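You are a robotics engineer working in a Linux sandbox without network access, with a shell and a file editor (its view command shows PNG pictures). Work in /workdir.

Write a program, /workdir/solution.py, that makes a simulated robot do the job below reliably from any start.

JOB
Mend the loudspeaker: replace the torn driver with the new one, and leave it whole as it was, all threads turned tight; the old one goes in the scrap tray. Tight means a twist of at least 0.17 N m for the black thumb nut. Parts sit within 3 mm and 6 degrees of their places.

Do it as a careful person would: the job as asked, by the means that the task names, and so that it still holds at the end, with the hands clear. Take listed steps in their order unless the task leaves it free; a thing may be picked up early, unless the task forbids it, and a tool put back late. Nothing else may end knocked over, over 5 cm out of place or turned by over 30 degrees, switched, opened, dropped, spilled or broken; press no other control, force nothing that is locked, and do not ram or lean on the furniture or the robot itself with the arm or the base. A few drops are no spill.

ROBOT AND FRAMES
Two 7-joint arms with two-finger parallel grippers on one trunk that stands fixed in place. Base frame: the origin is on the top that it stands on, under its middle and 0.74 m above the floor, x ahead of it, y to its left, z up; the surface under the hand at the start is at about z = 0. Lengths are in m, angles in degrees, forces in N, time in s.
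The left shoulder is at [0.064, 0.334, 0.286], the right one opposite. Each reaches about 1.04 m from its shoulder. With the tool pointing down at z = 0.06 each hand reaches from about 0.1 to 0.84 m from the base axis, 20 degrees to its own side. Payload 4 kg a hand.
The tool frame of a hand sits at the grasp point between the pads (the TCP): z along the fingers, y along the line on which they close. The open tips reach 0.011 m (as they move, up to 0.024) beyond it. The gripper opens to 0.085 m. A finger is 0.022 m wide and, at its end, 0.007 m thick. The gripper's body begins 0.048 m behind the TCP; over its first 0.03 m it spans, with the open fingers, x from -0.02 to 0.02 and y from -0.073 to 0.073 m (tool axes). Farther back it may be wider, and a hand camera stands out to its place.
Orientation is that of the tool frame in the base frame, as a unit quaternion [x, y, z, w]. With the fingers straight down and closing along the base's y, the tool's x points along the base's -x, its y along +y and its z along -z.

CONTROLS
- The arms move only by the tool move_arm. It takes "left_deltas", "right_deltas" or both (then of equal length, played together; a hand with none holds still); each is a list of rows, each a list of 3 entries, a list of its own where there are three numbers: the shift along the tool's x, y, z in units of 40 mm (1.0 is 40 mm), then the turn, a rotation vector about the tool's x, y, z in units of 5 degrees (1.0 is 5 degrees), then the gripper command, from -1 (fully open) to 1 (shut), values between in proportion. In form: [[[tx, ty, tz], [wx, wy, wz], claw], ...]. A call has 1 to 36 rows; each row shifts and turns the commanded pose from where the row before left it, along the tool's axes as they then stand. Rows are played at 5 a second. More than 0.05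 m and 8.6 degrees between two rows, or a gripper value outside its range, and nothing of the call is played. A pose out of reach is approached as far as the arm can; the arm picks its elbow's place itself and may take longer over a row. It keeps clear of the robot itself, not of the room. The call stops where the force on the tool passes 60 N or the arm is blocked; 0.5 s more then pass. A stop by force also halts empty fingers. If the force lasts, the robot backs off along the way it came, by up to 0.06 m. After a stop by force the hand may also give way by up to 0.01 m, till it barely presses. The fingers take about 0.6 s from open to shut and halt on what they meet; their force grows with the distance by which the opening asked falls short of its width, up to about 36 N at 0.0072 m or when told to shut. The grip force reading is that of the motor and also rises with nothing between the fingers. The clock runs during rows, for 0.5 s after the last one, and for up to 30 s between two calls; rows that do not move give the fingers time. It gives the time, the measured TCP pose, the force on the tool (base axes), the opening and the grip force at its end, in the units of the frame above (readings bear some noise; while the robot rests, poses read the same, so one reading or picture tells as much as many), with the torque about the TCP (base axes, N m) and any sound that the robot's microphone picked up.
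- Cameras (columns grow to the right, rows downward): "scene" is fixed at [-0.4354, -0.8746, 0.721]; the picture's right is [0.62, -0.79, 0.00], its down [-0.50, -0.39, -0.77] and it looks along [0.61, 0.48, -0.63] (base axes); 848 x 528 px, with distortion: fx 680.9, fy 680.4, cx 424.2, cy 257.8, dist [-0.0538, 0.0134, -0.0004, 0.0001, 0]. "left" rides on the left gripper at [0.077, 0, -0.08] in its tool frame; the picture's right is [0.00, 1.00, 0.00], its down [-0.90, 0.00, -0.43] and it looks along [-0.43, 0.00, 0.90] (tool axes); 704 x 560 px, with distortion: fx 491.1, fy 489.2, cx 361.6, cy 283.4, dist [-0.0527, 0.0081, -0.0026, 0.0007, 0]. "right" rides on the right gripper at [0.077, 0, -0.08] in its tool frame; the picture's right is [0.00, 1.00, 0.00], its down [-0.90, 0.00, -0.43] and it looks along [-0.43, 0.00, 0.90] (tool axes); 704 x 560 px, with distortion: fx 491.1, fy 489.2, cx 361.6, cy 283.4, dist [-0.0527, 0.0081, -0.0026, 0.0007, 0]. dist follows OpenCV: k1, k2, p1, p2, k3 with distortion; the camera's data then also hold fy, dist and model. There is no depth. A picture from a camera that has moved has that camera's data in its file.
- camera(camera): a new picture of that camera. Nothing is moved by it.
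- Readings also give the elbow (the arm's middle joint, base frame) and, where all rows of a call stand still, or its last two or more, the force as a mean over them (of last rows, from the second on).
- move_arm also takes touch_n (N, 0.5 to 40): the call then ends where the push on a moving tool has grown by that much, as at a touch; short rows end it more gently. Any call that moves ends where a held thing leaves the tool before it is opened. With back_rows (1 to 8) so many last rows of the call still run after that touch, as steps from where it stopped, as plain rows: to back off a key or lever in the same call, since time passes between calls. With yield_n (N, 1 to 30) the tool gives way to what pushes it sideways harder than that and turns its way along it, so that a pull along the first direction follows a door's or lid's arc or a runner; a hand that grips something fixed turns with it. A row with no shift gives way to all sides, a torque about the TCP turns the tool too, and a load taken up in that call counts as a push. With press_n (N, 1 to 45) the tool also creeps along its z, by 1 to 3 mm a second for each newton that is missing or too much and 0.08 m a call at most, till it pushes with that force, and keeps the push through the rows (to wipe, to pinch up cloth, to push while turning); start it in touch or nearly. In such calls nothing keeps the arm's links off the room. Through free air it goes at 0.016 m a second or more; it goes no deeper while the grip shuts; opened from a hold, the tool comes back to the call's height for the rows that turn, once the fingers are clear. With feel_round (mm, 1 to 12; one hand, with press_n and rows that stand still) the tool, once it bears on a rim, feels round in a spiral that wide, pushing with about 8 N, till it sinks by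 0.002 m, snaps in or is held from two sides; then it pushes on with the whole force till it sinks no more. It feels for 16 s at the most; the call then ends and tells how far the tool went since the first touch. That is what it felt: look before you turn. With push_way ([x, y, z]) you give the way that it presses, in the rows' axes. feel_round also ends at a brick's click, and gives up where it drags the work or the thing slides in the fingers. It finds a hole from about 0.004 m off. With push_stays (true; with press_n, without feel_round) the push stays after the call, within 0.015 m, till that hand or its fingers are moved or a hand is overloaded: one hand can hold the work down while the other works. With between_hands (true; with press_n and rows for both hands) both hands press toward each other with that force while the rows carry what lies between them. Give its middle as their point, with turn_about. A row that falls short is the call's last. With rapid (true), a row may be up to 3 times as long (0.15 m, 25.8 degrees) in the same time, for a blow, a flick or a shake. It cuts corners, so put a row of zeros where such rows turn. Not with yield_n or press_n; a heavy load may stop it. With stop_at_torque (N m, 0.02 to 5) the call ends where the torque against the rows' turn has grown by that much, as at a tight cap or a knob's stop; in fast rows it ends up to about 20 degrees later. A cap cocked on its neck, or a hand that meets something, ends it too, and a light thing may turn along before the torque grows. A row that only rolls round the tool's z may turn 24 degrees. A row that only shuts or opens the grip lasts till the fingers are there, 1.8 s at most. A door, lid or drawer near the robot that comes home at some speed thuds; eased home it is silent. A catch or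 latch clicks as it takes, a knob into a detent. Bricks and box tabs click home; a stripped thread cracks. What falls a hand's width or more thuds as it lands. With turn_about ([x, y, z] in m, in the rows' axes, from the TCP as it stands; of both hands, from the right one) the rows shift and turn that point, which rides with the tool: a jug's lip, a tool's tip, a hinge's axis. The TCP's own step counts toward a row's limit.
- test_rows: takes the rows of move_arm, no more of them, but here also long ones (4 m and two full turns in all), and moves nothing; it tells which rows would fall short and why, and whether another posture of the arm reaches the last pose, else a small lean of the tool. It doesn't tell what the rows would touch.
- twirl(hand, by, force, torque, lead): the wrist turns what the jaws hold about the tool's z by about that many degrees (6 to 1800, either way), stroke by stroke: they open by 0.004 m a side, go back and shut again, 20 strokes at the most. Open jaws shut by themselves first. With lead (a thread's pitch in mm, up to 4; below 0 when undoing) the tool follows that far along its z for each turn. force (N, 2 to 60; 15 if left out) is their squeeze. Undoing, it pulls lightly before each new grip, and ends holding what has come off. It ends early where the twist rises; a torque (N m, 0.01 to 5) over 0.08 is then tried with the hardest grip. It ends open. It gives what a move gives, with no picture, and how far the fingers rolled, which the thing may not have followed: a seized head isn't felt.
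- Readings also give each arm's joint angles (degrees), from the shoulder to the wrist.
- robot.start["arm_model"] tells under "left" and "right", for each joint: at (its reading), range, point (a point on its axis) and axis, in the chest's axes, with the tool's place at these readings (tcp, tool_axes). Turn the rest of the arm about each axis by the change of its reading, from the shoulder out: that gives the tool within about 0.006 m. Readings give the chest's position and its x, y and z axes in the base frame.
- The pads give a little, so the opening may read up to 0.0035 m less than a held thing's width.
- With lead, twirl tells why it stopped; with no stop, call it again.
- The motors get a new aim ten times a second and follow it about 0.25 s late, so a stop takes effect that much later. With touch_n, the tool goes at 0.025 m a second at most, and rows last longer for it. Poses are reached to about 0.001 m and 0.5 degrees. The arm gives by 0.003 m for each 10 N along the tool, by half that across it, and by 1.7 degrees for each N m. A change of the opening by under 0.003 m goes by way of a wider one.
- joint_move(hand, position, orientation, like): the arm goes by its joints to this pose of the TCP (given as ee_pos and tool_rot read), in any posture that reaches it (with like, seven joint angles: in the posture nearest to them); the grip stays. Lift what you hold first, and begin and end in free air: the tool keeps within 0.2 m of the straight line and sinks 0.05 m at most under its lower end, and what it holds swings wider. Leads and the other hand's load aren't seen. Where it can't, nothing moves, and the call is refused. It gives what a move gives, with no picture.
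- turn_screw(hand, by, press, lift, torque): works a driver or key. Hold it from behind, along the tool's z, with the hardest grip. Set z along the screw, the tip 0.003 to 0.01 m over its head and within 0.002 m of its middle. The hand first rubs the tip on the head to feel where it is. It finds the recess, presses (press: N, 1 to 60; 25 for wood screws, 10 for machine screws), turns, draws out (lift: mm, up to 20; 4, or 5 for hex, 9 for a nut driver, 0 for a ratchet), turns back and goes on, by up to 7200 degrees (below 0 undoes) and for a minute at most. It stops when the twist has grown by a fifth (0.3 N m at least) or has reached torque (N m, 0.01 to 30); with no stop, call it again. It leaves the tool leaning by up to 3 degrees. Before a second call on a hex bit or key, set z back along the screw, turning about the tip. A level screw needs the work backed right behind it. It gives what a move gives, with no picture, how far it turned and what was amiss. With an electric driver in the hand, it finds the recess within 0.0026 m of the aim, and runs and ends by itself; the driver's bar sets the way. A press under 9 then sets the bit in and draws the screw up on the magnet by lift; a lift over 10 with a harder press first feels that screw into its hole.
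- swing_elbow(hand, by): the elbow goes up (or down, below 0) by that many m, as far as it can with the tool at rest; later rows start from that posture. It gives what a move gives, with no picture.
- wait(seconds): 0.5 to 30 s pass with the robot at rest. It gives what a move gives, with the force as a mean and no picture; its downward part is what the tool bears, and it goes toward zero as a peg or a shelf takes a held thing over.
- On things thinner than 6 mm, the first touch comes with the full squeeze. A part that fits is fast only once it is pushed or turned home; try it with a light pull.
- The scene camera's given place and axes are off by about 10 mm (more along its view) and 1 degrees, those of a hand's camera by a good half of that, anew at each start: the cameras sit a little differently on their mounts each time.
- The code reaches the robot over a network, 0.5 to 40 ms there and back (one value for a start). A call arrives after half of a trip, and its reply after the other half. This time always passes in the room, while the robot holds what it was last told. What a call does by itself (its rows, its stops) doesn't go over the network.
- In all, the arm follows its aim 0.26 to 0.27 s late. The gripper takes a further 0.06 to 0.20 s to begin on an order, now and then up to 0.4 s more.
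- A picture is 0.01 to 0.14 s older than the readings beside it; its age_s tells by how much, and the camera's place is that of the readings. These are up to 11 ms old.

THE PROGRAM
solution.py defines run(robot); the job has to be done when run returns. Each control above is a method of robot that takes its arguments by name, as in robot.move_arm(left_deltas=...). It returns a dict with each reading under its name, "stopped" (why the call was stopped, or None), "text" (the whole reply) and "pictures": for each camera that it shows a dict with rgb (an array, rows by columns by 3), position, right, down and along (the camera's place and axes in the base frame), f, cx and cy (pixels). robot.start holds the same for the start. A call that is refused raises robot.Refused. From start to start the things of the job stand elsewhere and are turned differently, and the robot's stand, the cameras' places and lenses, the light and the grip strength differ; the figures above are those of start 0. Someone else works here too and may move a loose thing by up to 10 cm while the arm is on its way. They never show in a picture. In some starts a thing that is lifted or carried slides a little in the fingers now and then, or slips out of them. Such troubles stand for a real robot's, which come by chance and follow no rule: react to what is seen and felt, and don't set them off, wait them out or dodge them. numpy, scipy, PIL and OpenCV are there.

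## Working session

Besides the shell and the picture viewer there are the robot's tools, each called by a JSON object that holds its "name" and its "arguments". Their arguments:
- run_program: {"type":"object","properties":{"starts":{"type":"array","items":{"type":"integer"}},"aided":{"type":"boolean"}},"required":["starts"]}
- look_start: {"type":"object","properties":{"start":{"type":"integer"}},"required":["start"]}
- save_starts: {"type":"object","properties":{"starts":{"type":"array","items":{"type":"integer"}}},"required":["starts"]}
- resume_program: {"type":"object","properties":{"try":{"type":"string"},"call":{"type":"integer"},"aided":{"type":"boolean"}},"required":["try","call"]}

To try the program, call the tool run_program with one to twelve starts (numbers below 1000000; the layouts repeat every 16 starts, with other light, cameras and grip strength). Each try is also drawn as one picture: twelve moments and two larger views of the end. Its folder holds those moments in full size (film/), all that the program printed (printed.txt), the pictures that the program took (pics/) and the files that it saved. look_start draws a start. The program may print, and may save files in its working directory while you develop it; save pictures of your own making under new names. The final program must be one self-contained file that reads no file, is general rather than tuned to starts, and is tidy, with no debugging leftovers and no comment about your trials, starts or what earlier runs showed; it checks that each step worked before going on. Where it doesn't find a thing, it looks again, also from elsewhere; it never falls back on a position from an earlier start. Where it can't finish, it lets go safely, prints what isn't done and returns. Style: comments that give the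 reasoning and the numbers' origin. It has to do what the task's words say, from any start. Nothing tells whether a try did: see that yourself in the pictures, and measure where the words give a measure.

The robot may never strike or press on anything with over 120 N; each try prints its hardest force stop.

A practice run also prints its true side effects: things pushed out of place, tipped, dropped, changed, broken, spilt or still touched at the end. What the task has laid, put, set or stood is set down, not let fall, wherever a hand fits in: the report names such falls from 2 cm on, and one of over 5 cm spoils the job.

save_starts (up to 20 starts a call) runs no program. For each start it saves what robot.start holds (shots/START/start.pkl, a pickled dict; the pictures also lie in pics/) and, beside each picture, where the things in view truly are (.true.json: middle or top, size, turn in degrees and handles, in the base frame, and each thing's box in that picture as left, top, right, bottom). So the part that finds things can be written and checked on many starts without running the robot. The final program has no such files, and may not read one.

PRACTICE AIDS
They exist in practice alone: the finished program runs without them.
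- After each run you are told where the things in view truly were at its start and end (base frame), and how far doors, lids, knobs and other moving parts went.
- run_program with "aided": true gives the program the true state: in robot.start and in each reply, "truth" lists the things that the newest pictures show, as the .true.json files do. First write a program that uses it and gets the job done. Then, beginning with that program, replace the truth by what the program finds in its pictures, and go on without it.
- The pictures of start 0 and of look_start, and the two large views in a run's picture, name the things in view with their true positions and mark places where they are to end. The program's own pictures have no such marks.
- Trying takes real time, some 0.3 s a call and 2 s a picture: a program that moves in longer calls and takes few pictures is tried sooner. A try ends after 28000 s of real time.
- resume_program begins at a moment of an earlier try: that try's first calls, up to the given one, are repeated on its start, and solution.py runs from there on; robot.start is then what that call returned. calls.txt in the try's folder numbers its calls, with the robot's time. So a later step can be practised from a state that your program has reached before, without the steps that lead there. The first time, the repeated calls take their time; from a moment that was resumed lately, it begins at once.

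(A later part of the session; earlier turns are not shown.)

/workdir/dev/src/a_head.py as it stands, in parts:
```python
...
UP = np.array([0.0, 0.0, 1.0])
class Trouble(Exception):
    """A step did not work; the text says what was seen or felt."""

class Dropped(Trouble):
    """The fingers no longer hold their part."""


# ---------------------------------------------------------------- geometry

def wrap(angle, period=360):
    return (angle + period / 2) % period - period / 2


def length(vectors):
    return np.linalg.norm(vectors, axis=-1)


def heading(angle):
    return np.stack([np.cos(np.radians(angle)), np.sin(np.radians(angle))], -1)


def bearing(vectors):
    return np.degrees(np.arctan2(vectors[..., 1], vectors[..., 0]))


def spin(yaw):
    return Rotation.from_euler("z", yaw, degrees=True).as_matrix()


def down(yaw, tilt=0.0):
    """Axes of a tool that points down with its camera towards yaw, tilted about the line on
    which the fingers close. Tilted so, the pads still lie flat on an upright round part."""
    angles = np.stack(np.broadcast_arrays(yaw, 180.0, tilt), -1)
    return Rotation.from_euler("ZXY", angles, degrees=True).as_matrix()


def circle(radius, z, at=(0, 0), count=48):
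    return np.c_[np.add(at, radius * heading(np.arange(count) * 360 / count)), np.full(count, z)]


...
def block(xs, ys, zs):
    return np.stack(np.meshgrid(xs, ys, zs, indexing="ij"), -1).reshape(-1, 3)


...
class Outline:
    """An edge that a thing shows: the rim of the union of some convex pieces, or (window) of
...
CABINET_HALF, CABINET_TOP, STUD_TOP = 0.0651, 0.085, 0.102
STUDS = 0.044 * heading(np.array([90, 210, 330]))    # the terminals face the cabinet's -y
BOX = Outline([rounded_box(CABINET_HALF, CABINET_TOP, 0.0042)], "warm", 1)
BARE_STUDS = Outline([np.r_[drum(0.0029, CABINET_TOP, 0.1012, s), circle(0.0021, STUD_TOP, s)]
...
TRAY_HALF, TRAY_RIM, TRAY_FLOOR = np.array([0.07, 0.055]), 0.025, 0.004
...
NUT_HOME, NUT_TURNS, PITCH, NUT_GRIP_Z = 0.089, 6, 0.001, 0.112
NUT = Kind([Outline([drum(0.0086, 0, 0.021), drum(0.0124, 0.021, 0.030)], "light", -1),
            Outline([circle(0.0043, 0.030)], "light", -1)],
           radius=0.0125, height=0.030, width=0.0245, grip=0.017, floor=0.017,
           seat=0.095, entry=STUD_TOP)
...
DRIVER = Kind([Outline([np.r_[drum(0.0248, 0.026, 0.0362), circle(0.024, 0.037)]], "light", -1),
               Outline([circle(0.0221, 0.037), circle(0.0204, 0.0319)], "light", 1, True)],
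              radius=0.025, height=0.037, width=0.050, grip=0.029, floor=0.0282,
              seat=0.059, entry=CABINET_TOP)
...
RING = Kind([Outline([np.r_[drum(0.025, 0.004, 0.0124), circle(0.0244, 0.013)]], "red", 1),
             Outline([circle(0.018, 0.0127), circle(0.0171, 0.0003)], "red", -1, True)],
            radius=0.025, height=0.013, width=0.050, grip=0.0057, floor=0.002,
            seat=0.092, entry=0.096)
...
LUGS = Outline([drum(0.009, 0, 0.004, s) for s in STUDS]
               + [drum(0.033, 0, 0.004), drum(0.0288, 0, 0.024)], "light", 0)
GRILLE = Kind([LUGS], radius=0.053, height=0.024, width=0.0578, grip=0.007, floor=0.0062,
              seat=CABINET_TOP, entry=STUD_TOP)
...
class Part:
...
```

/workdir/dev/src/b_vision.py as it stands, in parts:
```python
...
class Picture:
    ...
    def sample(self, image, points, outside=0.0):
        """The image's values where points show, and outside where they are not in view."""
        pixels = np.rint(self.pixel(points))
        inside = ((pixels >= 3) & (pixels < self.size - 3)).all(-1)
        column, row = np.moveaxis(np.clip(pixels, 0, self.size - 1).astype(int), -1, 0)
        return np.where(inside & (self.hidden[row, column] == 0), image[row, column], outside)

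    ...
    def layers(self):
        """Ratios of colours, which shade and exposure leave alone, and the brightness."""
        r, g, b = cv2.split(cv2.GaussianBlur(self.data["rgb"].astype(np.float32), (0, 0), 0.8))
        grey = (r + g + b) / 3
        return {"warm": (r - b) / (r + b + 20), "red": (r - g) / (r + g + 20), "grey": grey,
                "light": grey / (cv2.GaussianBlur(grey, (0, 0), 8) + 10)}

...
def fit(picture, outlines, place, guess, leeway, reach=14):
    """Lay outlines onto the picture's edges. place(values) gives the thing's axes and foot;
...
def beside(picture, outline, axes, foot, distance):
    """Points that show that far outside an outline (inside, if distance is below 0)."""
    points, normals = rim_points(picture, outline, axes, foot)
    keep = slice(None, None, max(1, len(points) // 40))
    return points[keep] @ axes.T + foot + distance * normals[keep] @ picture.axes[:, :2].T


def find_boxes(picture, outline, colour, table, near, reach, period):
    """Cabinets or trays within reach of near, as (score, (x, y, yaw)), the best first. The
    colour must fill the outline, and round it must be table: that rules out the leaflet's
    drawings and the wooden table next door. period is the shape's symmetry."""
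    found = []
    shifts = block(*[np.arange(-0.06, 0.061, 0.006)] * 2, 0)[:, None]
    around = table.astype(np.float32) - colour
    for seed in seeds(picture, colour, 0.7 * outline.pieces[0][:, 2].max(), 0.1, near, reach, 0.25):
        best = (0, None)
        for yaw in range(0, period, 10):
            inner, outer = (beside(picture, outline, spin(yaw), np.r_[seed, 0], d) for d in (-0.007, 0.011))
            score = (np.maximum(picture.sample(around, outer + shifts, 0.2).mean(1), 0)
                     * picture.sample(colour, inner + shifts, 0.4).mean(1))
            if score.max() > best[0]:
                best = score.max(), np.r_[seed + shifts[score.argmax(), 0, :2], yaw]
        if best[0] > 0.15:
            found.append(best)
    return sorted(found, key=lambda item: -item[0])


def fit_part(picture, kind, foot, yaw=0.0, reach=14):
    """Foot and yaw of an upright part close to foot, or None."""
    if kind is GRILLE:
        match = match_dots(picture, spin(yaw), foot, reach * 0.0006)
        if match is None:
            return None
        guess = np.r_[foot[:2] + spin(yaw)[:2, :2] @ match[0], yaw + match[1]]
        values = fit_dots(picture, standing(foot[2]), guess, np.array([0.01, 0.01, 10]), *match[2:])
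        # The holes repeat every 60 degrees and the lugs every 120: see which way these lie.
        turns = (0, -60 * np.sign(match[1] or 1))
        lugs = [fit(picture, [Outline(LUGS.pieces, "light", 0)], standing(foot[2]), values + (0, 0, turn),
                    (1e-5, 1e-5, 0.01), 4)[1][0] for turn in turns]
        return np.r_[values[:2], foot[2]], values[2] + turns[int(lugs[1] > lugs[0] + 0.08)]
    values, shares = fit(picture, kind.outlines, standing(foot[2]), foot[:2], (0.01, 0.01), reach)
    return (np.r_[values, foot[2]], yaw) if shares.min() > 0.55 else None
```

View /tmp/m.png

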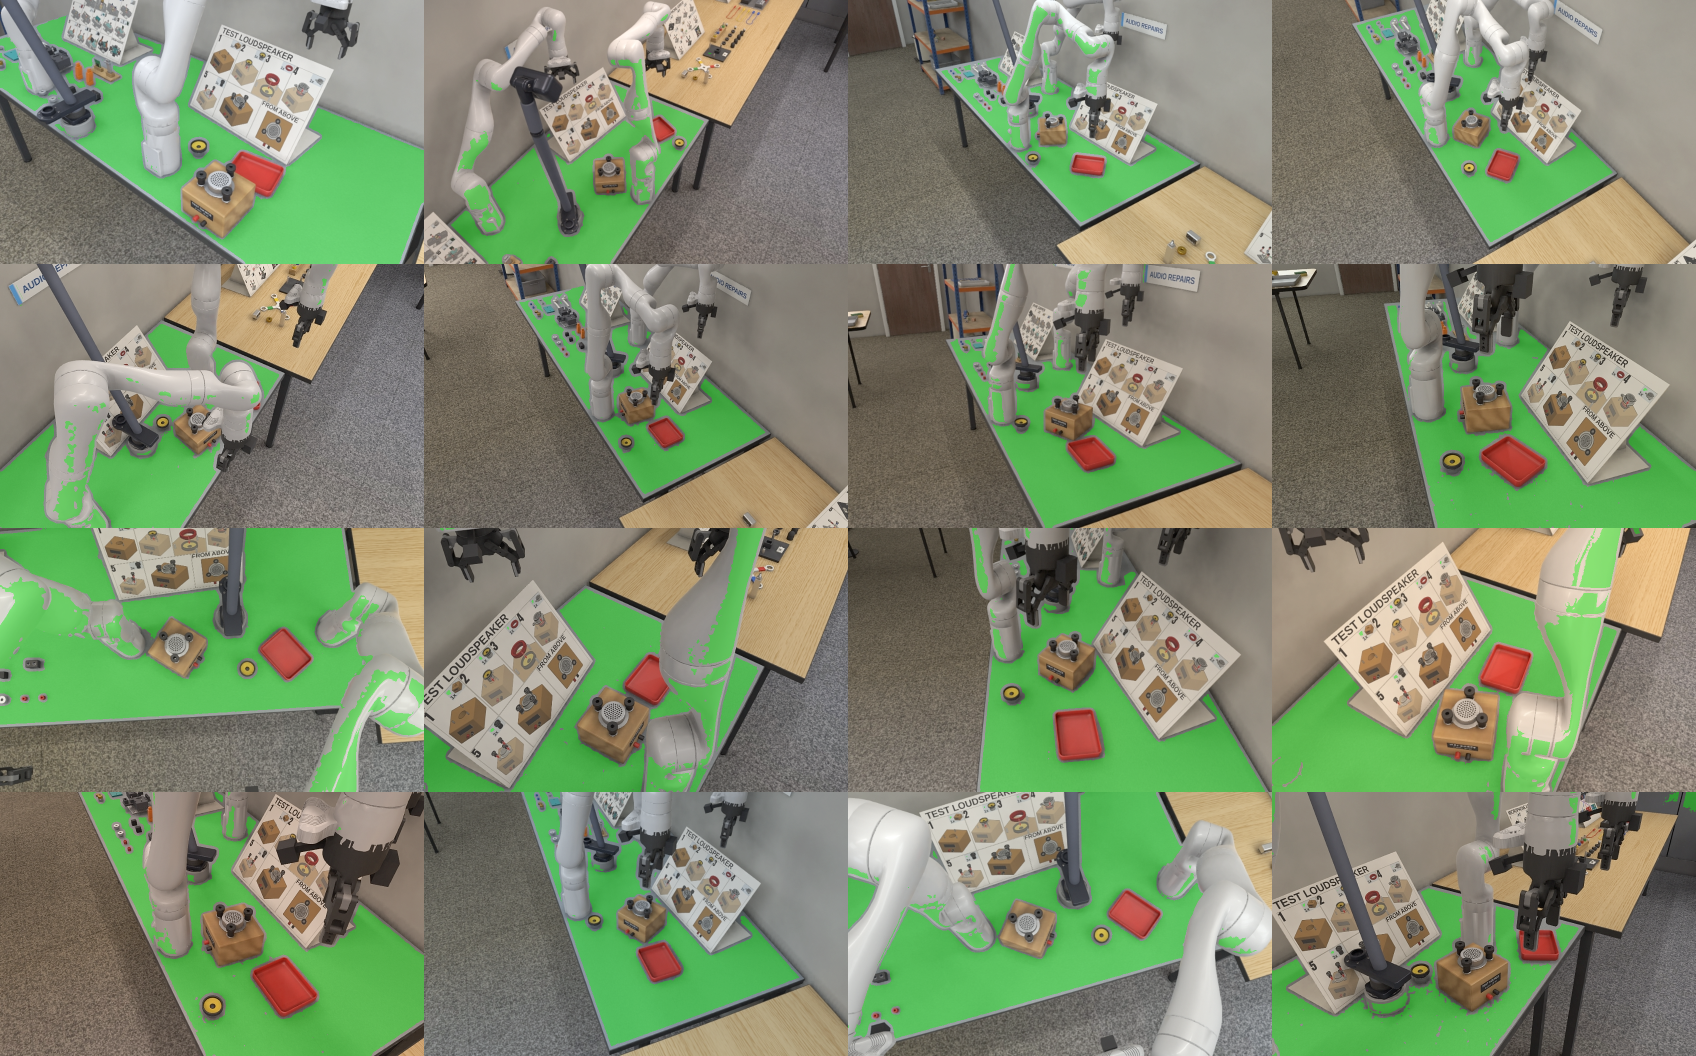

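```bash
cd /workdir; python - <<'E'
import re
f='dev/src/b_vision.py'; s=open(f).read()
s=s.replace('''        return {"warm": (r - b) / (r + b + 20), "red": (r - g) / (r + g + 20), "grey": grey,
                "light": grey / (cv2.GaussianBlur(grey, (0, 0), 8) + 10)}''','''        warm, red = (r - b) / (r + b + 20), (r - g) / (r + g + 20)
        return {"warm": warm, "red": red, "grey": grey,
                "wood": warm - 3 * np.maximum(red - 0.5 * warm - 0.04, 0),    # warm, but not red
                "light": grey / (cv2.GaussianBlur(grey, (0, 0), 8) + 10)}''')
s=s.replace('''        best = (0, None)
        for yaw in range(0, period, 10):
            inner, outer = (beside(picture, outline, spin(yaw), np.r_[seed, 0], d) for d in (-0.007, 0.011))
            score = (np.maximum(picture.sample(around, outer + shifts, 0.2).mean(1), 0)
                     * picture.sample(colour, inner + shifts, 0.4).mean(1))
            if score.max() > best[0]:
                best = score.max(), np.r_[seed + shifts[score.argmax(), 0, :2], yaw]
        if best[0] > 0.15:
            found.append(best)
    return sorted(found, key=lambda item: -item[0])
''','''        best = (0, None)
        seam = max(0.011, 9 * length(picture.place - np.r_[seed, 0]) / picture.focal[0])
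        for yaw in range(0, period, 10):
            inner, outer = (beside(picture, outline, spin(yaw), np.r_[seed, 0], d) for d in (-0.007, seam))
            score = (np.maximum(picture.sample(around, outer + shifts, 0.3).mean(1), 0)
                     * picture.sample(colour, inner + shifts, 0.3).mean(1))
            if score.max() > best[0]:
                best = score.max(), np.r_[seed + shifts[score.argmax(), 0, :2], yaw]
        if best[0] > 0.2:
            found.append(best)
    found.sort(key=lambda item: -item[0])
    return [(score, pose) for k, (score, pose) in enumerate(found)
            if all(length(pose[:2] - other[:2]) > 0.12 for _, other in found[:k])]
''')
s=s.replace('''fit(picture, [Outline(LUGS.pieces, "light", 0)], standing''','''fit(picture, [LUGS], standing''')
open(f,'w').write(s)
f='dev/src/a_head.py'; s=open(f).read()
s=s.replace('0.0042)], "warm", 1)','0.0042)], "wood", 1)')
s=s.replace('''class Dropped(Trouble):
    """The fingers no longer hold their part."""
''','''class Dropped(Trouble):
    """The fingers no longer hold their part."""


class OutOfReach(Trouble):
    """The arm cannot go the way that was planned; it has not moved."""
''')
open(f,'w').write(s)
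E
cat > dev/src/c_arm.py <<'E'
# ---------------------------------------------------------------- the arms

# Link lengths are those of robot.start["arm_model"]. The elbow folds till the wrist is 0.243
# from the shoulder and stretches till it is 0.735; a few mm of that are left unused.
SHOULDER_Z, UPPER_ARM, FOREARM, HAND = 0.2858, 0.4208, 0.3143, 0.3095
NEAREST, FARTHEST = 0.250, 0.730
COLUMNS = {"left": np.array([0.06, 0.33]), "right": np.array([0.06, -0.33])}
CAMERA = np.array([0.077, 0, -0.08])
CAMERA_AXES = np.array([[0, -0.903, -0.43], [1, 0, 0], [0, -0.43, 0.903]])
FULL_OPENING, FINGER_HALF = 0.085, 0.011
SPARE = 0.012    # how much wider than a part the fingers open for it


def finger_end(opening):
    """How far the finger ends stand beyond the TCP; they swing on links of 57 mm."""
    return np.sqrt(0.0571 ** 2 - (opening / 2 - 0.0049) ** 2) - 0.0334


def hand_pieces(opening):
    """The hand as convex pieces in the tool frame; the two fingers come first."""
    end, inner, knuckle = finger_end(opening), opening / 2, 0.0635 + 0.13 * opening
    across = (-FINGER_HALF, 0, FINGER_HALF)
    finger = np.concatenate([block(across, (inner, inner + thick), end - up) for up, thick in
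                             ((0, 0.007), (0.007, 0.0075), (0.015, 0.0115), (0.026, 0.014), (0.038, 0.014))])
    links = np.r_[block((-0.014, 0.014), (inner - 0.004, inner + 0.027), end - 0.04),
                  block((-0.02, 0.02), (0.01, knuckle), (-0.05, -0.085))]
    body = np.r_[block((0.065, 0.1), (-0.02, 0.02), (-0.08, -0.115)),      # the camera
                 block(-0.058, (-0.025, 0.025), (-0.085, -0.122)),         # the cable box
                 block(0.085, (-0.047, 0, 0.047), (-0.145, -0.17)),        # the wrist's own camera
                 np.concatenate([circle(0.046, -up, count=8) for up in (0.1, 0.17, 0.24, HAND)])]
    return [finger, finger * (1, -1, 1), links, links * (1, -1, 1), body]


def placed(points, poses):
    """Points of the tool frame in the base frame, for each of some poses."""
    return np.einsum("pij,nj->pni", down(poses[:, 3], poses[:, 4]), points) + poses[:, None, :3]


def raised(pose, by):
    return pose + np.array([0, 0, by, 0, 0])


def poses_with(point, at, yaw, tilt):
    """The poses that bring a point of the tool frame to at."""
    yaw, tilt = np.broadcast_arrays(np.atleast_1d(yaw), tilt)
    return np.c_[at - (down(yaw, tilt) @ np.asarray(point)[..., None])[..., 0], yaw, tilt]


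@dataclass
class Hold:
    """How a part sits in the fingers: its foot in the tool frame, the tool's tilt at which it
    is upright, and its yaw less the tool's."""
    part: Part
    foot: np.ndarray
    tilt: float
    turn: float

    @classmethod
    def planned(cls, part, tilt, turn=0.0):
        """A tilted finger's corner dips, so it grips higher; but at least the part's top 5 mm."""
        kind = part.kind
        grip = np.clip(kind.floor + FINGER_HALF * abs(np.sin(np.radians(tilt))), kind.grip, kind.height - 0.005)
        return cls(part, UP * finger_end(kind.width) - down(0, tilt).T @ UP * grip, tilt, turn)

    def axes(self):
        return down(0, self.tilt).T @ spin(self.turn)

    def poses(self, foot, yaw):
        return poses_with(self.foot, foot, yaw, self.tilt)


class Arm:
    """One arm. The robot takes steps from the pose that it was last told, which it does not
    report; aim is the estimate of it, kept true by the readings after each free move."""

    def __init__(self, robot, side):
        self.robot, self.side, self.column = robot, side, COLUMNS[side]
        self.hand = 1 if side == "right" else -1    # the arms' joints turn in mirror image
        self.mount = None                           # the camera's true seat, once measured
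        self.tone = None                            # the table's warmth in that camera
        self.hold = None
        self.read(robot.start)
        self.opening = min(self.width, FULL_OPENING)
        self.resync()

    def read(self, reply):
        self.place = np.array(reply[self.side + "_ee_pos"])
        self.axes = Rotation.from_quat(reply[self.side + "_tool_rot"]).as_matrix()
        self.width = reply[self.side + "_gripper_width"]
        self.joints = np.array(reply[self.side + "_joint angles"])
        self.elbow = np.array(reply[self.side + "_elbow"])
        self.force = np.array(reply[self.side + "_ft_force"])

    def measured(self):
        """The pose as read; of its yaws, 360 apart, the one that fits the last joint."""
        rough = bearing(self.place[:2] - self.column) + self.hand * self.joints[6]
        yaw = rough + wrap(bearing(self.axes[:, 1]) + 90 - rough)
        return np.r_[self.place, yaw, np.degrees(np.arctan2(self.axes[:2, 2] @ heading(yaw), -self.axes[2, 2]))]

    def resync(self):
        self.pose, self.aim, self.trust = self.measured(), (self.place, self.axes), 1.0

    def outward(self, poses):
        return bearing(poses[..., :2] - self.column)

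    def unwound(self, poses):
        """The same poses with the yaws that the last joint reaches from its middle."""
        poses = np.array(poses, float)
        poses[..., 3] = self.outward(poses) + wrap(poses[..., 3] - self.outward(poses))
        return poses

    def links(self, poses):
        """Shoulder, elbow (on top), wrist and TCP for each pose."""
        shoulder = np.r_[self.column, SHOULDER_Z]
        reach = poses[:, :3] - HAND * down(poses[:, 3], poses[:, 4])[:, :, 2] - shoulder
        span, out = length(reach), length(reach[:, :2])
        lift = np.arctan2(reach[:, 2], out) + np.arccos(np.clip(
            (span ** 2 + UPPER_ARM ** 2 - FOREARM ** 2) / (2 * span * UPPER_ARM), -1, 1))
        elbow = UPPER_ARM * np.c_[reach[:, :2] * (np.cos(lift) / out)[:, None], np.sin(lift)]
        return np.stack([0 * reach, elbow, reach, poses[:, :3] - shoulder], 1) + shoulder

    def strain(self, poses):
        """0 for poses that are easy for the arm, about 1 near its limits and inf beyond."""
        shoulder, elbow, wrist, tcp = np.moveaxis(self.links(poses), 1, 0)
        span = length(wrist - shoulder)
        bend = np.degrees(np.arccos(np.clip(((wrist - elbow) * (tcp - wrist)).sum(1) / FOREARM / HAND, -1, 1)))
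        roll = np.abs(wrap(poses[:, 3] - self.outward(poses)))
        cost = (np.maximum(0.30 - span, 0) / 0.05 + np.maximum(span - 0.705, 0) / 0.025
                + np.maximum(25 - bend, 0) / 15 + (roll / 190) ** 4 + (poses[:, 4] / 30) ** 2)
        # The wrist bends by 117 degrees at most and rolls by 175, some of which a tilt uses up.
        able = ((span > NEAREST) & (span < FARTHEST) & (bend > 10) & (bend < 112)
                & (roll < 161 - np.abs(poses[:, 4])) & (np.abs(self.outward(poses)) < 150))
        return np.where(able, cost, np.inf)

    def within_reach(self, poses):
        """The poses, raised or lowered as far as the elbow's range asks."""
        wrist = self.links(poses)[:, 2]
        out, high = length(wrist[:, :2] - self.column), wrist[:, 2] - SHOULDER_Z
        lowest = np.where(out < NEAREST + 0.01, np.sqrt(np.maximum((NEAREST + 0.01) ** 2 - out ** 2, 0)), -1)
        highest = np.sqrt(np.maximum((FARTHEST - 0.001) ** 2 - out ** 2, 0))
        return poses + np.outer(np.clip(high, lowest, highest) - high, np.eye(5)[2])

    def rows(self, poses):
        rows, (place, axes) = [], self.aim
        claw = float(np.clip(1 - 2 * self.opening / FULL_OPENING, -1, 1))
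        for pose in poses:
            ahead = down(pose[3], pose[4])
            turn = Rotation.from_matrix(axes.T @ ahead).as_rotvec(degrees=True)
            rows.append([np.round(axes.T @ (pose[:3] - place) / 0.04, 6).tolist(),
                         np.round(turn / 5, 6).tolist(), claw])
            place, axes = pose[:3], ahead
        return rows

    def first_short(self, poses):
        """The number of the first pose that the robot says it would not reach, or None."""
        reply = self.robot.test_rows(**{self.side + "_deltas": self.rows(poses)})
        short = re.search(r"fall short\D*(\d+)", reply["text"])
        return int(short.group(1)) - 1 if short else None

    def play(self, poses, **options):
        """One row for each pose. True if the touch or torque that options ask for ended it."""
        for first in range(0, len(poses), 36):
            chunk = poses[first:first + 36]
            reply = self.robot.move_arm(**{self.side + "_deltas": self.rows(chunk)}, **options)
            self.read(reply)
            if reply["stopped"]:
                self.resync()
                if "left the tool" in reply["stopped"]:
                    raise Dropped("it left the fingers")
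                if "asked" not in reply["stopped"]:
                    raise Trouble(reply["stopped"])
                if "line" in reply["stopped"]:    # only descents and lifts are played by touch
                    self.pose = np.r_[chunk[-1][:2], self.place[2], chunk[-1][3:]]
                    self.aim = self.pose[:3], down(*self.pose[3:])
                return True
            self.pose = np.array(chunk[-1])
            self.aim = self.pose[:3], down(*self.pose[3:])
        return False

    def astray(self):
        """Whether the hand is farther from its aim than loads and the last mm explain."""
        return (length(self.place - self.aim[0]) > 0.007
                or Rotation.from_matrix(self.aim[1].T @ self.axes).magnitude() > np.radians(3))

    def steps(self, corners, step, turn=7.5):
        poses, last = [], self.pose
        for corner in corners:
            change = corner - last
            count = int(max(length(change[:3]) / step, length(change[3:]) / turn)) + 1
            poses += [last + change * (k + 1) / count for k in range(count)]
            last = corner
        return poses

    def move(self, *corners, step=0.04):
        """Go through free air, and rest long enough for a sharp, true picture."""
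        self.play(self.steps(corners, step) + [corners[-1]] * 2)
        if self.astray():
            self.play([corners[-1]] * 4)
        if self.astray():
            self.resync()
            raise Trouble(f"the {self.side} arm fell short")
        # Each move ends a fresh half mm off, so a reading counts fully only after a stop.
        place, axes = self.aim
        error = Rotation.from_matrix(axes.T @ self.axes).as_rotvec()
        self.aim = (place + self.trust * (self.place - place),
                    axes @ Rotation.from_rotvec(self.trust * error).as_matrix())
        self.trust = max(0.4, self.trust / 2)

    def home_in(self, pose):
        """Go to pose again and again till the reading is within 0.4 mm and 0.3 degrees of it."""
        for _ in range(5):
            self.move(pose, step=0.02)
            error = self.measured() - pose
            if length(error[:2]) < 0.0004 and abs(error[2]) < 0.0008 and abs(wrap(error[3])) < 0.3:
                return

    def creep(self, z, step=0.0012, force=3.0):
        """Go straight up or down to height z; True if the tool met something on the way.
        A stop comes 0.26 s late, so rows of 1.2 mm add some 5 N to the force."""
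        return self.play(self.steps([raised(self.pose, z - self.pose[2])], step), touch_n=force)

    def grip(self, opening):
        if abs(opening - self.opening) > 1e-4:
            self.opening = opening
            self.aim, aim = (self.pose[:3], down(*self.pose[3:])), self.aim
            self.play([self.pose])    # a row of zeros lasts till the fingers are there
            self.aim = aim

    def grips(self, kind):
        return self.opening == 0 and -0.004 < self.width - kind.width < 0.003

    def raise_elbow(self):
        """An elbow that has drifted sideways sweeps over things; on top it is out of the way."""
        if abs(self.joints[2]) > 40:
            self.read(self.robot.swing_elbow(hand=self.side, by=0.4))
            self.resync()

    def covers(self):
        """The arm's links as convex pieces, to be left out of other cameras' pictures."""
        joints = [np.r_[self.column, 0.06], np.r_[self.column, SHOULDER_Z], self.elbow,
                  self.place - HAND * self.axes[:, 2], self.place - 0.08 * self.axes[:, 2]]
        ball = np.concatenate([circle(np.cos(a), np.sin(a), count=10) for a in np.radians([-60, -20, 20, 60])])
        return [np.r_[a + radius * ball, b + radius * ball]
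                for a, b, radius in zip(joints, joints[1:], (0.06, 0.075, 0.07, 0.09))]


E
cat > dev/src/d_bench.py <<'E'
# ---------------------------------------------------------------- what is known of the table

CELL, LEVEL = 0.01, 0.035
CORNER = np.array([-0.6, -1.1])
CELLS = block(*[np.arange(count) * CELL + start for count, start in zip((165, 220), CORNER)], 0).reshape(165, 220, 3)
LEVELS = 8       # 0.28 in all; the leaflet, which is the tallest thing, is 0.265 high
HIGH = 0.33      # at this height of the TCP the hand and its load pass over everything
PROBES = np.concatenate([circle(radius, 0, at) for radius in (0.08, 0.12, 0.16, 0.2, 0.25)
                         for at in (*COLUMNS.values(), (0, 0))])


def from_post(points, at, radius, top):
    return np.maximum(length(points[..., :2] - at[:2]) - radius, points[..., 2] - top)


def from_edges(points, pose, half):
    return (np.abs((points[..., :2] - pose[:2]) @ spin(pose[2])[:2, :2]) - half).max(-1)


def from_stands(points):
    """Distance to the arms' columns, and to the pole between them with its foot and bracket.
    The pole leans back by 15 degrees."""
    lean = np.clip(points[..., 2] - 0.08, 0, 0.8) * np.tan(np.radians(15))
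    return np.min([*(from_post(points, at, 0.047, 0.34) for at in COLUMNS.values()),
                   *(np.maximum(from_post(points, at, 0.065, 0.34), 0.2 - points[..., 2]) for at in COLUMNS.values()),
                   from_post(points, np.zeros(2), 0.047, 0.07),
                   np.maximum(from_edges(points, np.array([-0.03, 0, 0]), (0.095, 0.033)), points[..., 2] - 0.12),
                   np.hypot(points[..., 0] + lean, points[..., 1]) - 0.025], 0)


def signed_distance(inside):
    return CELL * (ndimage.distance_transform_edt(inside) - ndimage.distance_transform_edt(~inside))


def cell_of(points):
    index = np.clip(np.rint((points[..., :2] - CORNER) / CELL).astype(int), 0, np.array(CELLS.shape[:2]) - 1)
    return index[..., 0], index[..., 1]


class Bench:
    """Where the things of the job are, and a map of the rest: the space that a camera has
    looked through onto bare table is empty, and all other space is suspect."""

    def __init__(self, open_spots):
        self.nuts = [Part(f"nut {k + 1}", NUT, socket=np.r_[stud, NUT_HOME]) for k, stud in enumerate(STUDS)]
        self.grille = Part("the grille", GRILLE, socket=UP * GRILLE.seat)
        self.ring = Part("the spacer ring", RING, socket=UP * RING.seat)
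        self.torn = Part("the torn driver", DRIVER, socket=UP * DRIVER.seat)
        self.new = Part("the new driver", DRIVER)
        self.parts = [*self.nuts, self.grille, self.ring, self.torn, self.new]
        self.cabinet = self.tray = None    # each (x, y, yaw)
        self.open_spots = open_spots       # where the hands began, which is clear of the wall
        self.empty = np.zeros((LEVELS, *CELLS.shape[:2]), bool)
        self.shunned = []                  # spots that turned out not to be bare
        self.refresh()

    def in_cabinet(self, socket):
        return np.r_[self.cabinet[:2], 0] + spin(self.cabinet[2]) @ socket

    def set_cabinet(self, pose):
        self.cabinet = pose
        for part in self.mounted():
            part.foot, part.yaw = self.in_cabinet(part.socket), pose[2]

    def mounted(self):
        return [part for part in self.parts if part.socket is not None]

    def loose(self):
        return [part for part in self.parts if part.socket is None and part.foot is not None]

    def carve(self, picture, tone):
        table = picture.table(tone)
        for level in range(LEVELS):
            self.empty[level] |= picture.sample(table, CELLS + UP * level * LEVEL) > 0

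    def footprints(self, margin):
        """The cells on or beside the things whose shape is known."""
        near = from_stands(CELLS + UP * 0.05) < margin
        if self.cabinet is not None:
            near |= from_edges(CELLS, self.cabinet, CABINET_HALF + 0.014) < margin
        if self.tray is not None:
            near |= from_edges(CELLS, self.tray, TRAY_HALF) < margin
        for part in self.loose():
            near |= from_post(CELLS, part.foot, part.kind.radius, 1) < margin
        return near

    def refresh(self):
        """Work out, level by level, how far each cell is from suspect space."""
        self.bare = ndimage.binary_opening(ndimage.binary_closing(self.empty[0]), iterations=2)
        # Over all things only the wall is in the way, and it lies beyond the table's edge.
        room = [circle(0.1, 0, at, 12)[:, :2] for at in (*COLUMNS.values(), *self.open_spots)]
        known = self.footprints(0.025)
        if self.cabinet is not None:
            patches, _ = ndimage.label(self.bare | known)
            self.bare &= patches == patches[cell_of(self.cabinet)]
            room += [circle(0.2, 0, self.cabinet[:2], 12)[:, :2], CELLS[self.bare][:, :2]]
        corners = np.stack(cell_of(np.concatenate(room))[::-1], 1).astype(np.int32)
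        room = cv2.fillConvexPoly(np.zeros(CELLS.shape[:2], np.uint8), cv2.convexHull(corners), 1) > 0
        # Things stand on the table, so what is empty low down is empty higher up as well.
        clear = np.logical_or.accumulate(self.empty | known, 0)
        self.leeway = np.array([signed_distance(ndimage.binary_closing(level, iterations=2) & room)
                                for level in clear] + [signed_distance(room)])

    def suspicion(self, points):
        """How near some points come to suspect space: 0 at 2 cm from it, 1 at 3 cm within."""
        level = np.clip((points[..., 2] / LEVEL).astype(int), 0, LEVELS)
        return np.maximum(0.02 - self.leeway[(level, *cell_of(points))].min(-1), 0) / 0.05

    def gaps(self, points, but):
        """For each known thing but one, how far the points are from it."""
        yield points[..., 2]
        if self.cabinet is not None:
            yield np.maximum(from_edges(points, self.cabinet, CABINET_HALF), points[..., 2] - CABINET_TOP)
            yield from_post(points, self.in_cabinet(np.array([0, -0.06, 0])), 0.028, 0.045)    # terminals
            for stud in STUDS:
                yield from_post(points, self.in_cabinet(np.r_[stud, 0]), 0.003, STUD_TOP)
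        if self.tray is not None:
            yield np.maximum(np.abs(from_edges(points, self.tray, TRAY_HALF - 0.003)) - 0.004,
                             points[..., 2] - TRAY_RIM)
        for part in self.parts:
            # Ring and driver lie within the studs, and the fingers go round them.
            if part is not but and part.foot is not None and (part.socket is None or part.kind in (NUT, GRILLE)):
                radius = 0.029 if part.kind is GRILLE and part.socket is not None else part.kind.radius
                yield from_post(points, part.foot, radius, part.foot[2] + part.kind.height)

    def hazard(self, poses, opening, but=None, load=None):
        """The cost of the hand's nearness to things at each pose, inf where it would touch.
        load is points, in the tool frame, of what it carries."""
        if not len(poses):
            return np.zeros(0)
        points = placed(np.concatenate(hand_pieces(opening) + ([] if load is None else [load])), poses)
        stands = from_stands(points).min(1)
        cost = np.where(stands > 0.008, 2 * (np.maximum(0.05 - stands, 0) / 0.04) ** 2, np.inf)
        for gap in self.gaps(points, but):
            gap = gap.min(1)
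            cost += np.where(gap > 0.0008, (np.maximum(0.02 - gap, 0) / 0.02) ** 2, np.inf)
        return cost + 2 * self.suspicion(points)

    def spots(self, kind):
        """Bare places to park a part, and what speaks against each: little room round it, a
        long way from the cabinet, or something unknown in between (the leaflet's far side)."""
        rim = signed_distance(self.bare | self.footprints(0.02))[::2, ::2].ravel() - kind.radius
        room = signed_distance(~self.footprints(0))[::2, ::2].ravel() - kind.radius
        cells = CELLS[::2, ::2].reshape(-1, 3)
        good = self.bare[::2, ::2].ravel() & (rim > 0.015) & (room > 0.025)
        for spot in self.shunned:
            good &= length(cells - spot) > 0.05
        cells, rim, room = cells[good], rim[good], room[good]
        way = np.r_[self.cabinet[:2], 0] - cells
        between = self.leeway[0][cell_of(cells[:, None] + way[:, None] * np.linspace(0, 1, 20)[:, None])].min(1)
        cost = (np.maximum(0.07 - rim, 0) / 0.03 + np.maximum(0.06 - room, 0) / 0.02
                + 3 * length(way) + np.maximum(-between, 0) / 0.01)
        order = np.argsort(cost)[:400]
        return cells[order], cost[order]


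E
```

```text
(no output)
```

```bash
cd /workdir && ls -la . dev dev/src && wc -l dev/src/*.py && cat dev/src/a_head.py dev/lib.py
```

```text
.:
total 36
drwxr-xr-x  7 agent agent 4096 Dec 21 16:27 .
drwxr-xr-x 22 root  root  4096 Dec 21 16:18 ..
drwxr-xr-x  3 agent agent 4096 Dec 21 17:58 dev
-rw-r--r--  1 agent agent    0 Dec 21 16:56 log.txt
drwxr-xr-x  2 agent agent 4096 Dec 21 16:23 pics
drwxr-xr-x 23 agent agent 4096 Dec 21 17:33 runs
drwxr-xr-x 38 agent agent 4096 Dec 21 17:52 shots
-rw-r--r--  1 agent agent 8026 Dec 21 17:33 solution.py
drwxr-xr-x  3 agent agent 4096 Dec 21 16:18 start0

dev:
total 92
drwxr-xr-x 3 agent agent 4096 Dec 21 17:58 .
drwxr-xr-x 7 agent agent 4096 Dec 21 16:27 ..
-rw-r--r-- 1 agent agent 4618 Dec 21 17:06 base.py
-rw-r--r-- 1 agent agent 2859 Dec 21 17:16 c1.py
-rw-r--r-- 1 agent agent 1339 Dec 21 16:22 e1.py
-rw-r--r-- 1 agent agent 1012 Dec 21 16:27 e2.py
-rw-r--r-- 1 agent agent  795 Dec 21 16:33 e3.py
-rw-r--r-- 1 agent agent 1836 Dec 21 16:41 e4.py
-rw-r--r-- 1 agent agent 3832 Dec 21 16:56 e5.py
-rw-r--r-- 1 agent agent 2610 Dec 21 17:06 e6.py
-rw-r--r-- 1 agent agent 4873 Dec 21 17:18 e7.py
-rw-r--r-- 1 agent agent 3408 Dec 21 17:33 e8.py
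-rw-r--r-- 1 agent agent  176 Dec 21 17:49 fix14L.npy
-rw-r--r-- 1 agent agent 1593 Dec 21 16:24 kin0.py
-rw-r--r-- 1 agent agent 1213 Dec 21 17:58 lib.py
-rw-r--r-- 1 agent agent  723 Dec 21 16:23 mont.py
-rw-r--r-- 1 agent agent  496 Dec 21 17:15 pk.py
drwxr-xr-x 2 agent agent 4096 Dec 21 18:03 src
-rw-r--r-- 1 agent agent 2084 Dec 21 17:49 v0.py
-rw-r--r-- 1 agent agent 5761 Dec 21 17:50 v1.py

dev/src:
total 60
drwxr-xr-x 2 agent agent  4096 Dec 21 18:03 .
drwxr-xr-x 3 agent agent  4096 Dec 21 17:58 ..
-rw-r--r-- 1 agent agent  6394 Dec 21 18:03 a_head.py
-rw-r--r-- 1 agent agent 16371 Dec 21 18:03 b_vision.py
-rw-r--r-- 1 agent agent 12383 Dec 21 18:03 c_arm.py
-rw-r--r-- 1 agent agent  8490 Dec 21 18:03 d_bench.py
  157 dev/src/a_head.py
  319 dev/src/b_vision.py
  246 dev/src/c_arm.py
  156 dev/src/d_bench.py
  878 total
"""Mend the loudspeaker: swap its torn driver for the new one.

From the bottom up it is made of cabinet, driver, spacer ring, grille and three thumb nuts.
The nuts, the grille and the ring are parked on the table, the torn driver goes into the scrap
tray, and all is put together again round the new driver.

Lengths are in m and angles in degrees, in the robot's base frame. A tool pose is the row
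(x, y, z, yaw, tilt), see down(). The parts' sizes were measured in close-up pictures.
"""
import re
from dataclasses import dataclass
from functools import cached_property

import cv2
import numpy as np
from scipy import ndimage
from scipy.optimize import least_squares
from scipy.spatial import cKDTree
from scipy.spatial.transform import Rotation

UP = np.array([0.0, 0.0, 1.0])


class Trouble(Exception):
    """A step did not work; the text says what was seen or felt."""


class Dropped(Trouble):
    """The fingers no longer hold their part."""


class OutOfReach(Trouble):
    """The arm cannot go the way that was planned; it has not moved."""


# ---------------------------------------------------------------- geometry

def wrap(angle, period=360):
    return (angle + period / 2) % period - period / 2


def length(vectors):
    return np.linalg.norm(vectors, axis=-1)


def heading(angle):
    return np.stack([np.cos(np.radians(angle)), np.sin(np.radians(angle))], -1)


def bearing(vectors):
    return np.degrees(np.arctan2(vectors[..., 1], vectors[..., 0]))


def spin(yaw):
    return Rotation.from_euler("z", yaw, degrees=True).as_matrix()


def down(yaw, tilt=0.0):
    """Axes of a tool that points down with its camera towards yaw, tilted about the line on
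    which the fingers close. Tilted so, the pads still lie flat on an upright round part."""
    angles = np.stack(np.broadcast_arrays(yaw, 180.0, tilt), -1)
    return Rotation.from_euler("ZXY", angles, degrees=True).as_matrix()


def circle(radius, z, at=(0, 0), count=48):
    return np.c_[np.add(at, radius * heading(np.arange(count) * 360 / count)), np.full(count, z)]


def drum(radius, low, high, at=(0, 0)):
    return np.r_[circle(radius, low, at), circle(radius, high, at)]


def block(xs, ys, zs):
    return np.stack(np.meshgrid(xs, ys, zs, indexing="ij"), -1).reshape(-1, 3)


def rounded_box(half, height, radius):
    steps = np.linspace(0, 90, 4)
    corner = np.array([[*np.cos(np.radians(v)) * heading(u), np.sin(np.radians(v))]
                       for u in steps for v in steps])
    corner = corner * radius + np.array([half, half, height / 2]) - radius
    return np.concatenate([corner * s for s in block(*[(-1, 1)] * 3)]) + UP * height / 2


# ---------------------------------------------------------------- the things of the job

@dataclass
class Outline:
    """An edge that a thing shows: the rim of the union of some convex pieces, or (window) of
    what is seen through all of them. The picture's layer is higher inside if sign is 1,
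    lower if it is -1, and either if it is 0."""
    pieces: list
    layer: str
    sign: int
    window: bool = False


@dataclass(eq=False)
class Kind:
    """A sort of part, in a frame at its foot with z up along its axis."""
    outlines: list
    radius: float       # of all of it
    height: float
    width: float        # where it is gripped
    grip: float         # how high above its foot the finger ends grip it
    floor: float        # how low a tilted finger's corner may come there
    seat: float         # height of its foot in the loudspeaker
    entry: float        # height of its foot where it first could catch on the way in


CABINET_HALF, CABINET_TOP, STUD_TOP = 0.0651, 0.085, 0.102
STUDS = 0.044 * heading(np.array([90, 210, 330]))    # the terminals face the cabinet's -y
BOX = Outline([rounded_box(CABINET_HALF, CABINET_TOP, 0.0042)], "wood", 1)
BARE_STUDS = Outline([np.r_[drum(0.0029, CABINET_TOP, 0.1012, s), circle(0.0021, STUD_TOP, s)]
                      for s in STUDS], "warm", -1)
TRAY_HALF, TRAY_RIM, TRAY_FLOOR = np.array([0.07, 0.055]), 0.025, 0.004
TRAY = Outline([np.concatenate([circle(0.010, z, (TRAY_HALF - inset) * s[:2], 16)
                                for z, inset in ((0, 0.015), (TRAY_RIM, 0.010))
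                                for s in block((-1, 1), (-1, 1), 0)])], "red", 1)

# The nut's seat is where it rests on the start of its thread; six turns of 1 mm take it home.
# The finger ends grip it 3 mm above the grille's top, over which they sweep as it turns.
NUT_HOME, NUT_TURNS, PITCH, NUT_GRIP_Z = 0.089, 6, 0.001, 0.112
NUT = Kind([Outline([drum(0.0086, 0, 0.021), drum(0.0124, 0.021, 0.030)], "light", -1),
            Outline([circle(0.0043, 0.030)], "light", -1)],
           radius=0.0125, height=0.030, width=0.0245, grip=0.017, floor=0.017,
           seat=0.095, entry=STUD_TOP)
# A driver hangs in the cabinet's hole by its rim, which begins 26 mm above its foot.
DRIVER = Kind([Outline([np.r_[drum(0.0248, 0.026, 0.0362), circle(0.024, 0.037)]], "light", -1),
               Outline([circle(0.0221, 0.037), circle(0.0204, 0.0319)], "light", 1, True)],
              radius=0.025, height=0.037, width=0.050, grip=0.029, floor=0.0282,
              seat=0.059, entry=CABINET_TOP)
MAGNET = drum(0.0165, 0, 0.026)
# The ring's lowest 4 mm sit inside the driver's rim: fingers that went lower would take both.
RING = Kind([Outline([np.r_[drum(0.025, 0.004, 0.0124), circle(0.0244, 0.013)]], "red", 1),
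             Outline([circle(0.018, 0.0127), circle(0.0171, 0.0003)], "red", -1, True)],
            radius=0.025, height=0.013, width=0.050, grip=0.0057, floor=0.002,
            seat=0.092, entry=0.096)
# The grille is a cup with three lugs and, on its top, 61 holes in rings of 1, 6, 12, 18, 24.
LUGS = Outline([drum(0.009, 0, 0.004, s) for s in STUDS]
               + [drum(0.033, 0, 0.004), drum(0.0288, 0, 0.024)], "light", 0)
GRILLE = Kind([LUGS], radius=0.053, height=0.024, width=0.0578, grip=0.007, floor=0.0062,
              seat=CABINET_TOP, entry=STUD_TOP)
DOT_STEP = 0.00504
DOTS = np.concatenate([circle(DOT_STEP * k, GRILLE.height, count=max(1, 6 * k))
                       for k in range(5)]) @ spin(90).T


@dataclass(eq=False)
class Part:
    name: str
    kind: Kind
    foot: np.ndarray = None     # where it was last seen or set down
    yaw: float = 0.0
    socket: np.ndarray = None   # its place in the cabinet's frame, while it is mounted


import glob,pickle,json,os,time
exec(''.join(open(f).read() for f in sorted(glob.glob('/workdir/dev/src/[a-y]_*.py'))))
np.set_printoptions(precision=2, suppress=True, linewidth=200)
def load(f): return pickle.load(open(sorted(glob.glob(f))[0],'rb'))
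def gamma(p): return (255*(p.data['rgb'][:,:,::-1]/255.)**0.75).astype('u1')
def tile(ims,cols,sc,out='/tmp/m.png'):
    ims=[cv2.resize(i,None,fx=sc,fy=sc,interpolation=cv2.INTER_AREA) for i in ims]; h=max(i.shape[0] for i in ims); w=max(i.shape[1] for i in ims)
    M=np.zeros((-(-len(ims)//cols)*h,cols*w,3),'u1')
    for k,i in enumerate(ims): M[k//cols*h:k//cols*h+i.shape[0],k%cols*w:k%cols*w+i.shape[1]]=i
    cv2.imwrite(out,M)
def draw(im,p,outlines,axes,foot,col=(0,255,0)):
    for o in outlines:
        for u in p.pixel(rim_points(p,o,axes,foot)[0]@axes.T+foot): cv2.circle(im,tuple(np.clip(np.rint(u),-9,9999).astype(int).tolist()),1,col,-1)
    return im
def truths(i):
    d={}
    for j in [k for k in map(int,os.listdir('/workdir/shots')) if k%16==i%16]:
      for f in ('scene','left','right'):
        for x in json.load(open(f'/workdir/shots/{j}/pics/000_{f}.true.json'))['things']:
            if 'centre' in x: d[x['name']]=x
    return d
```

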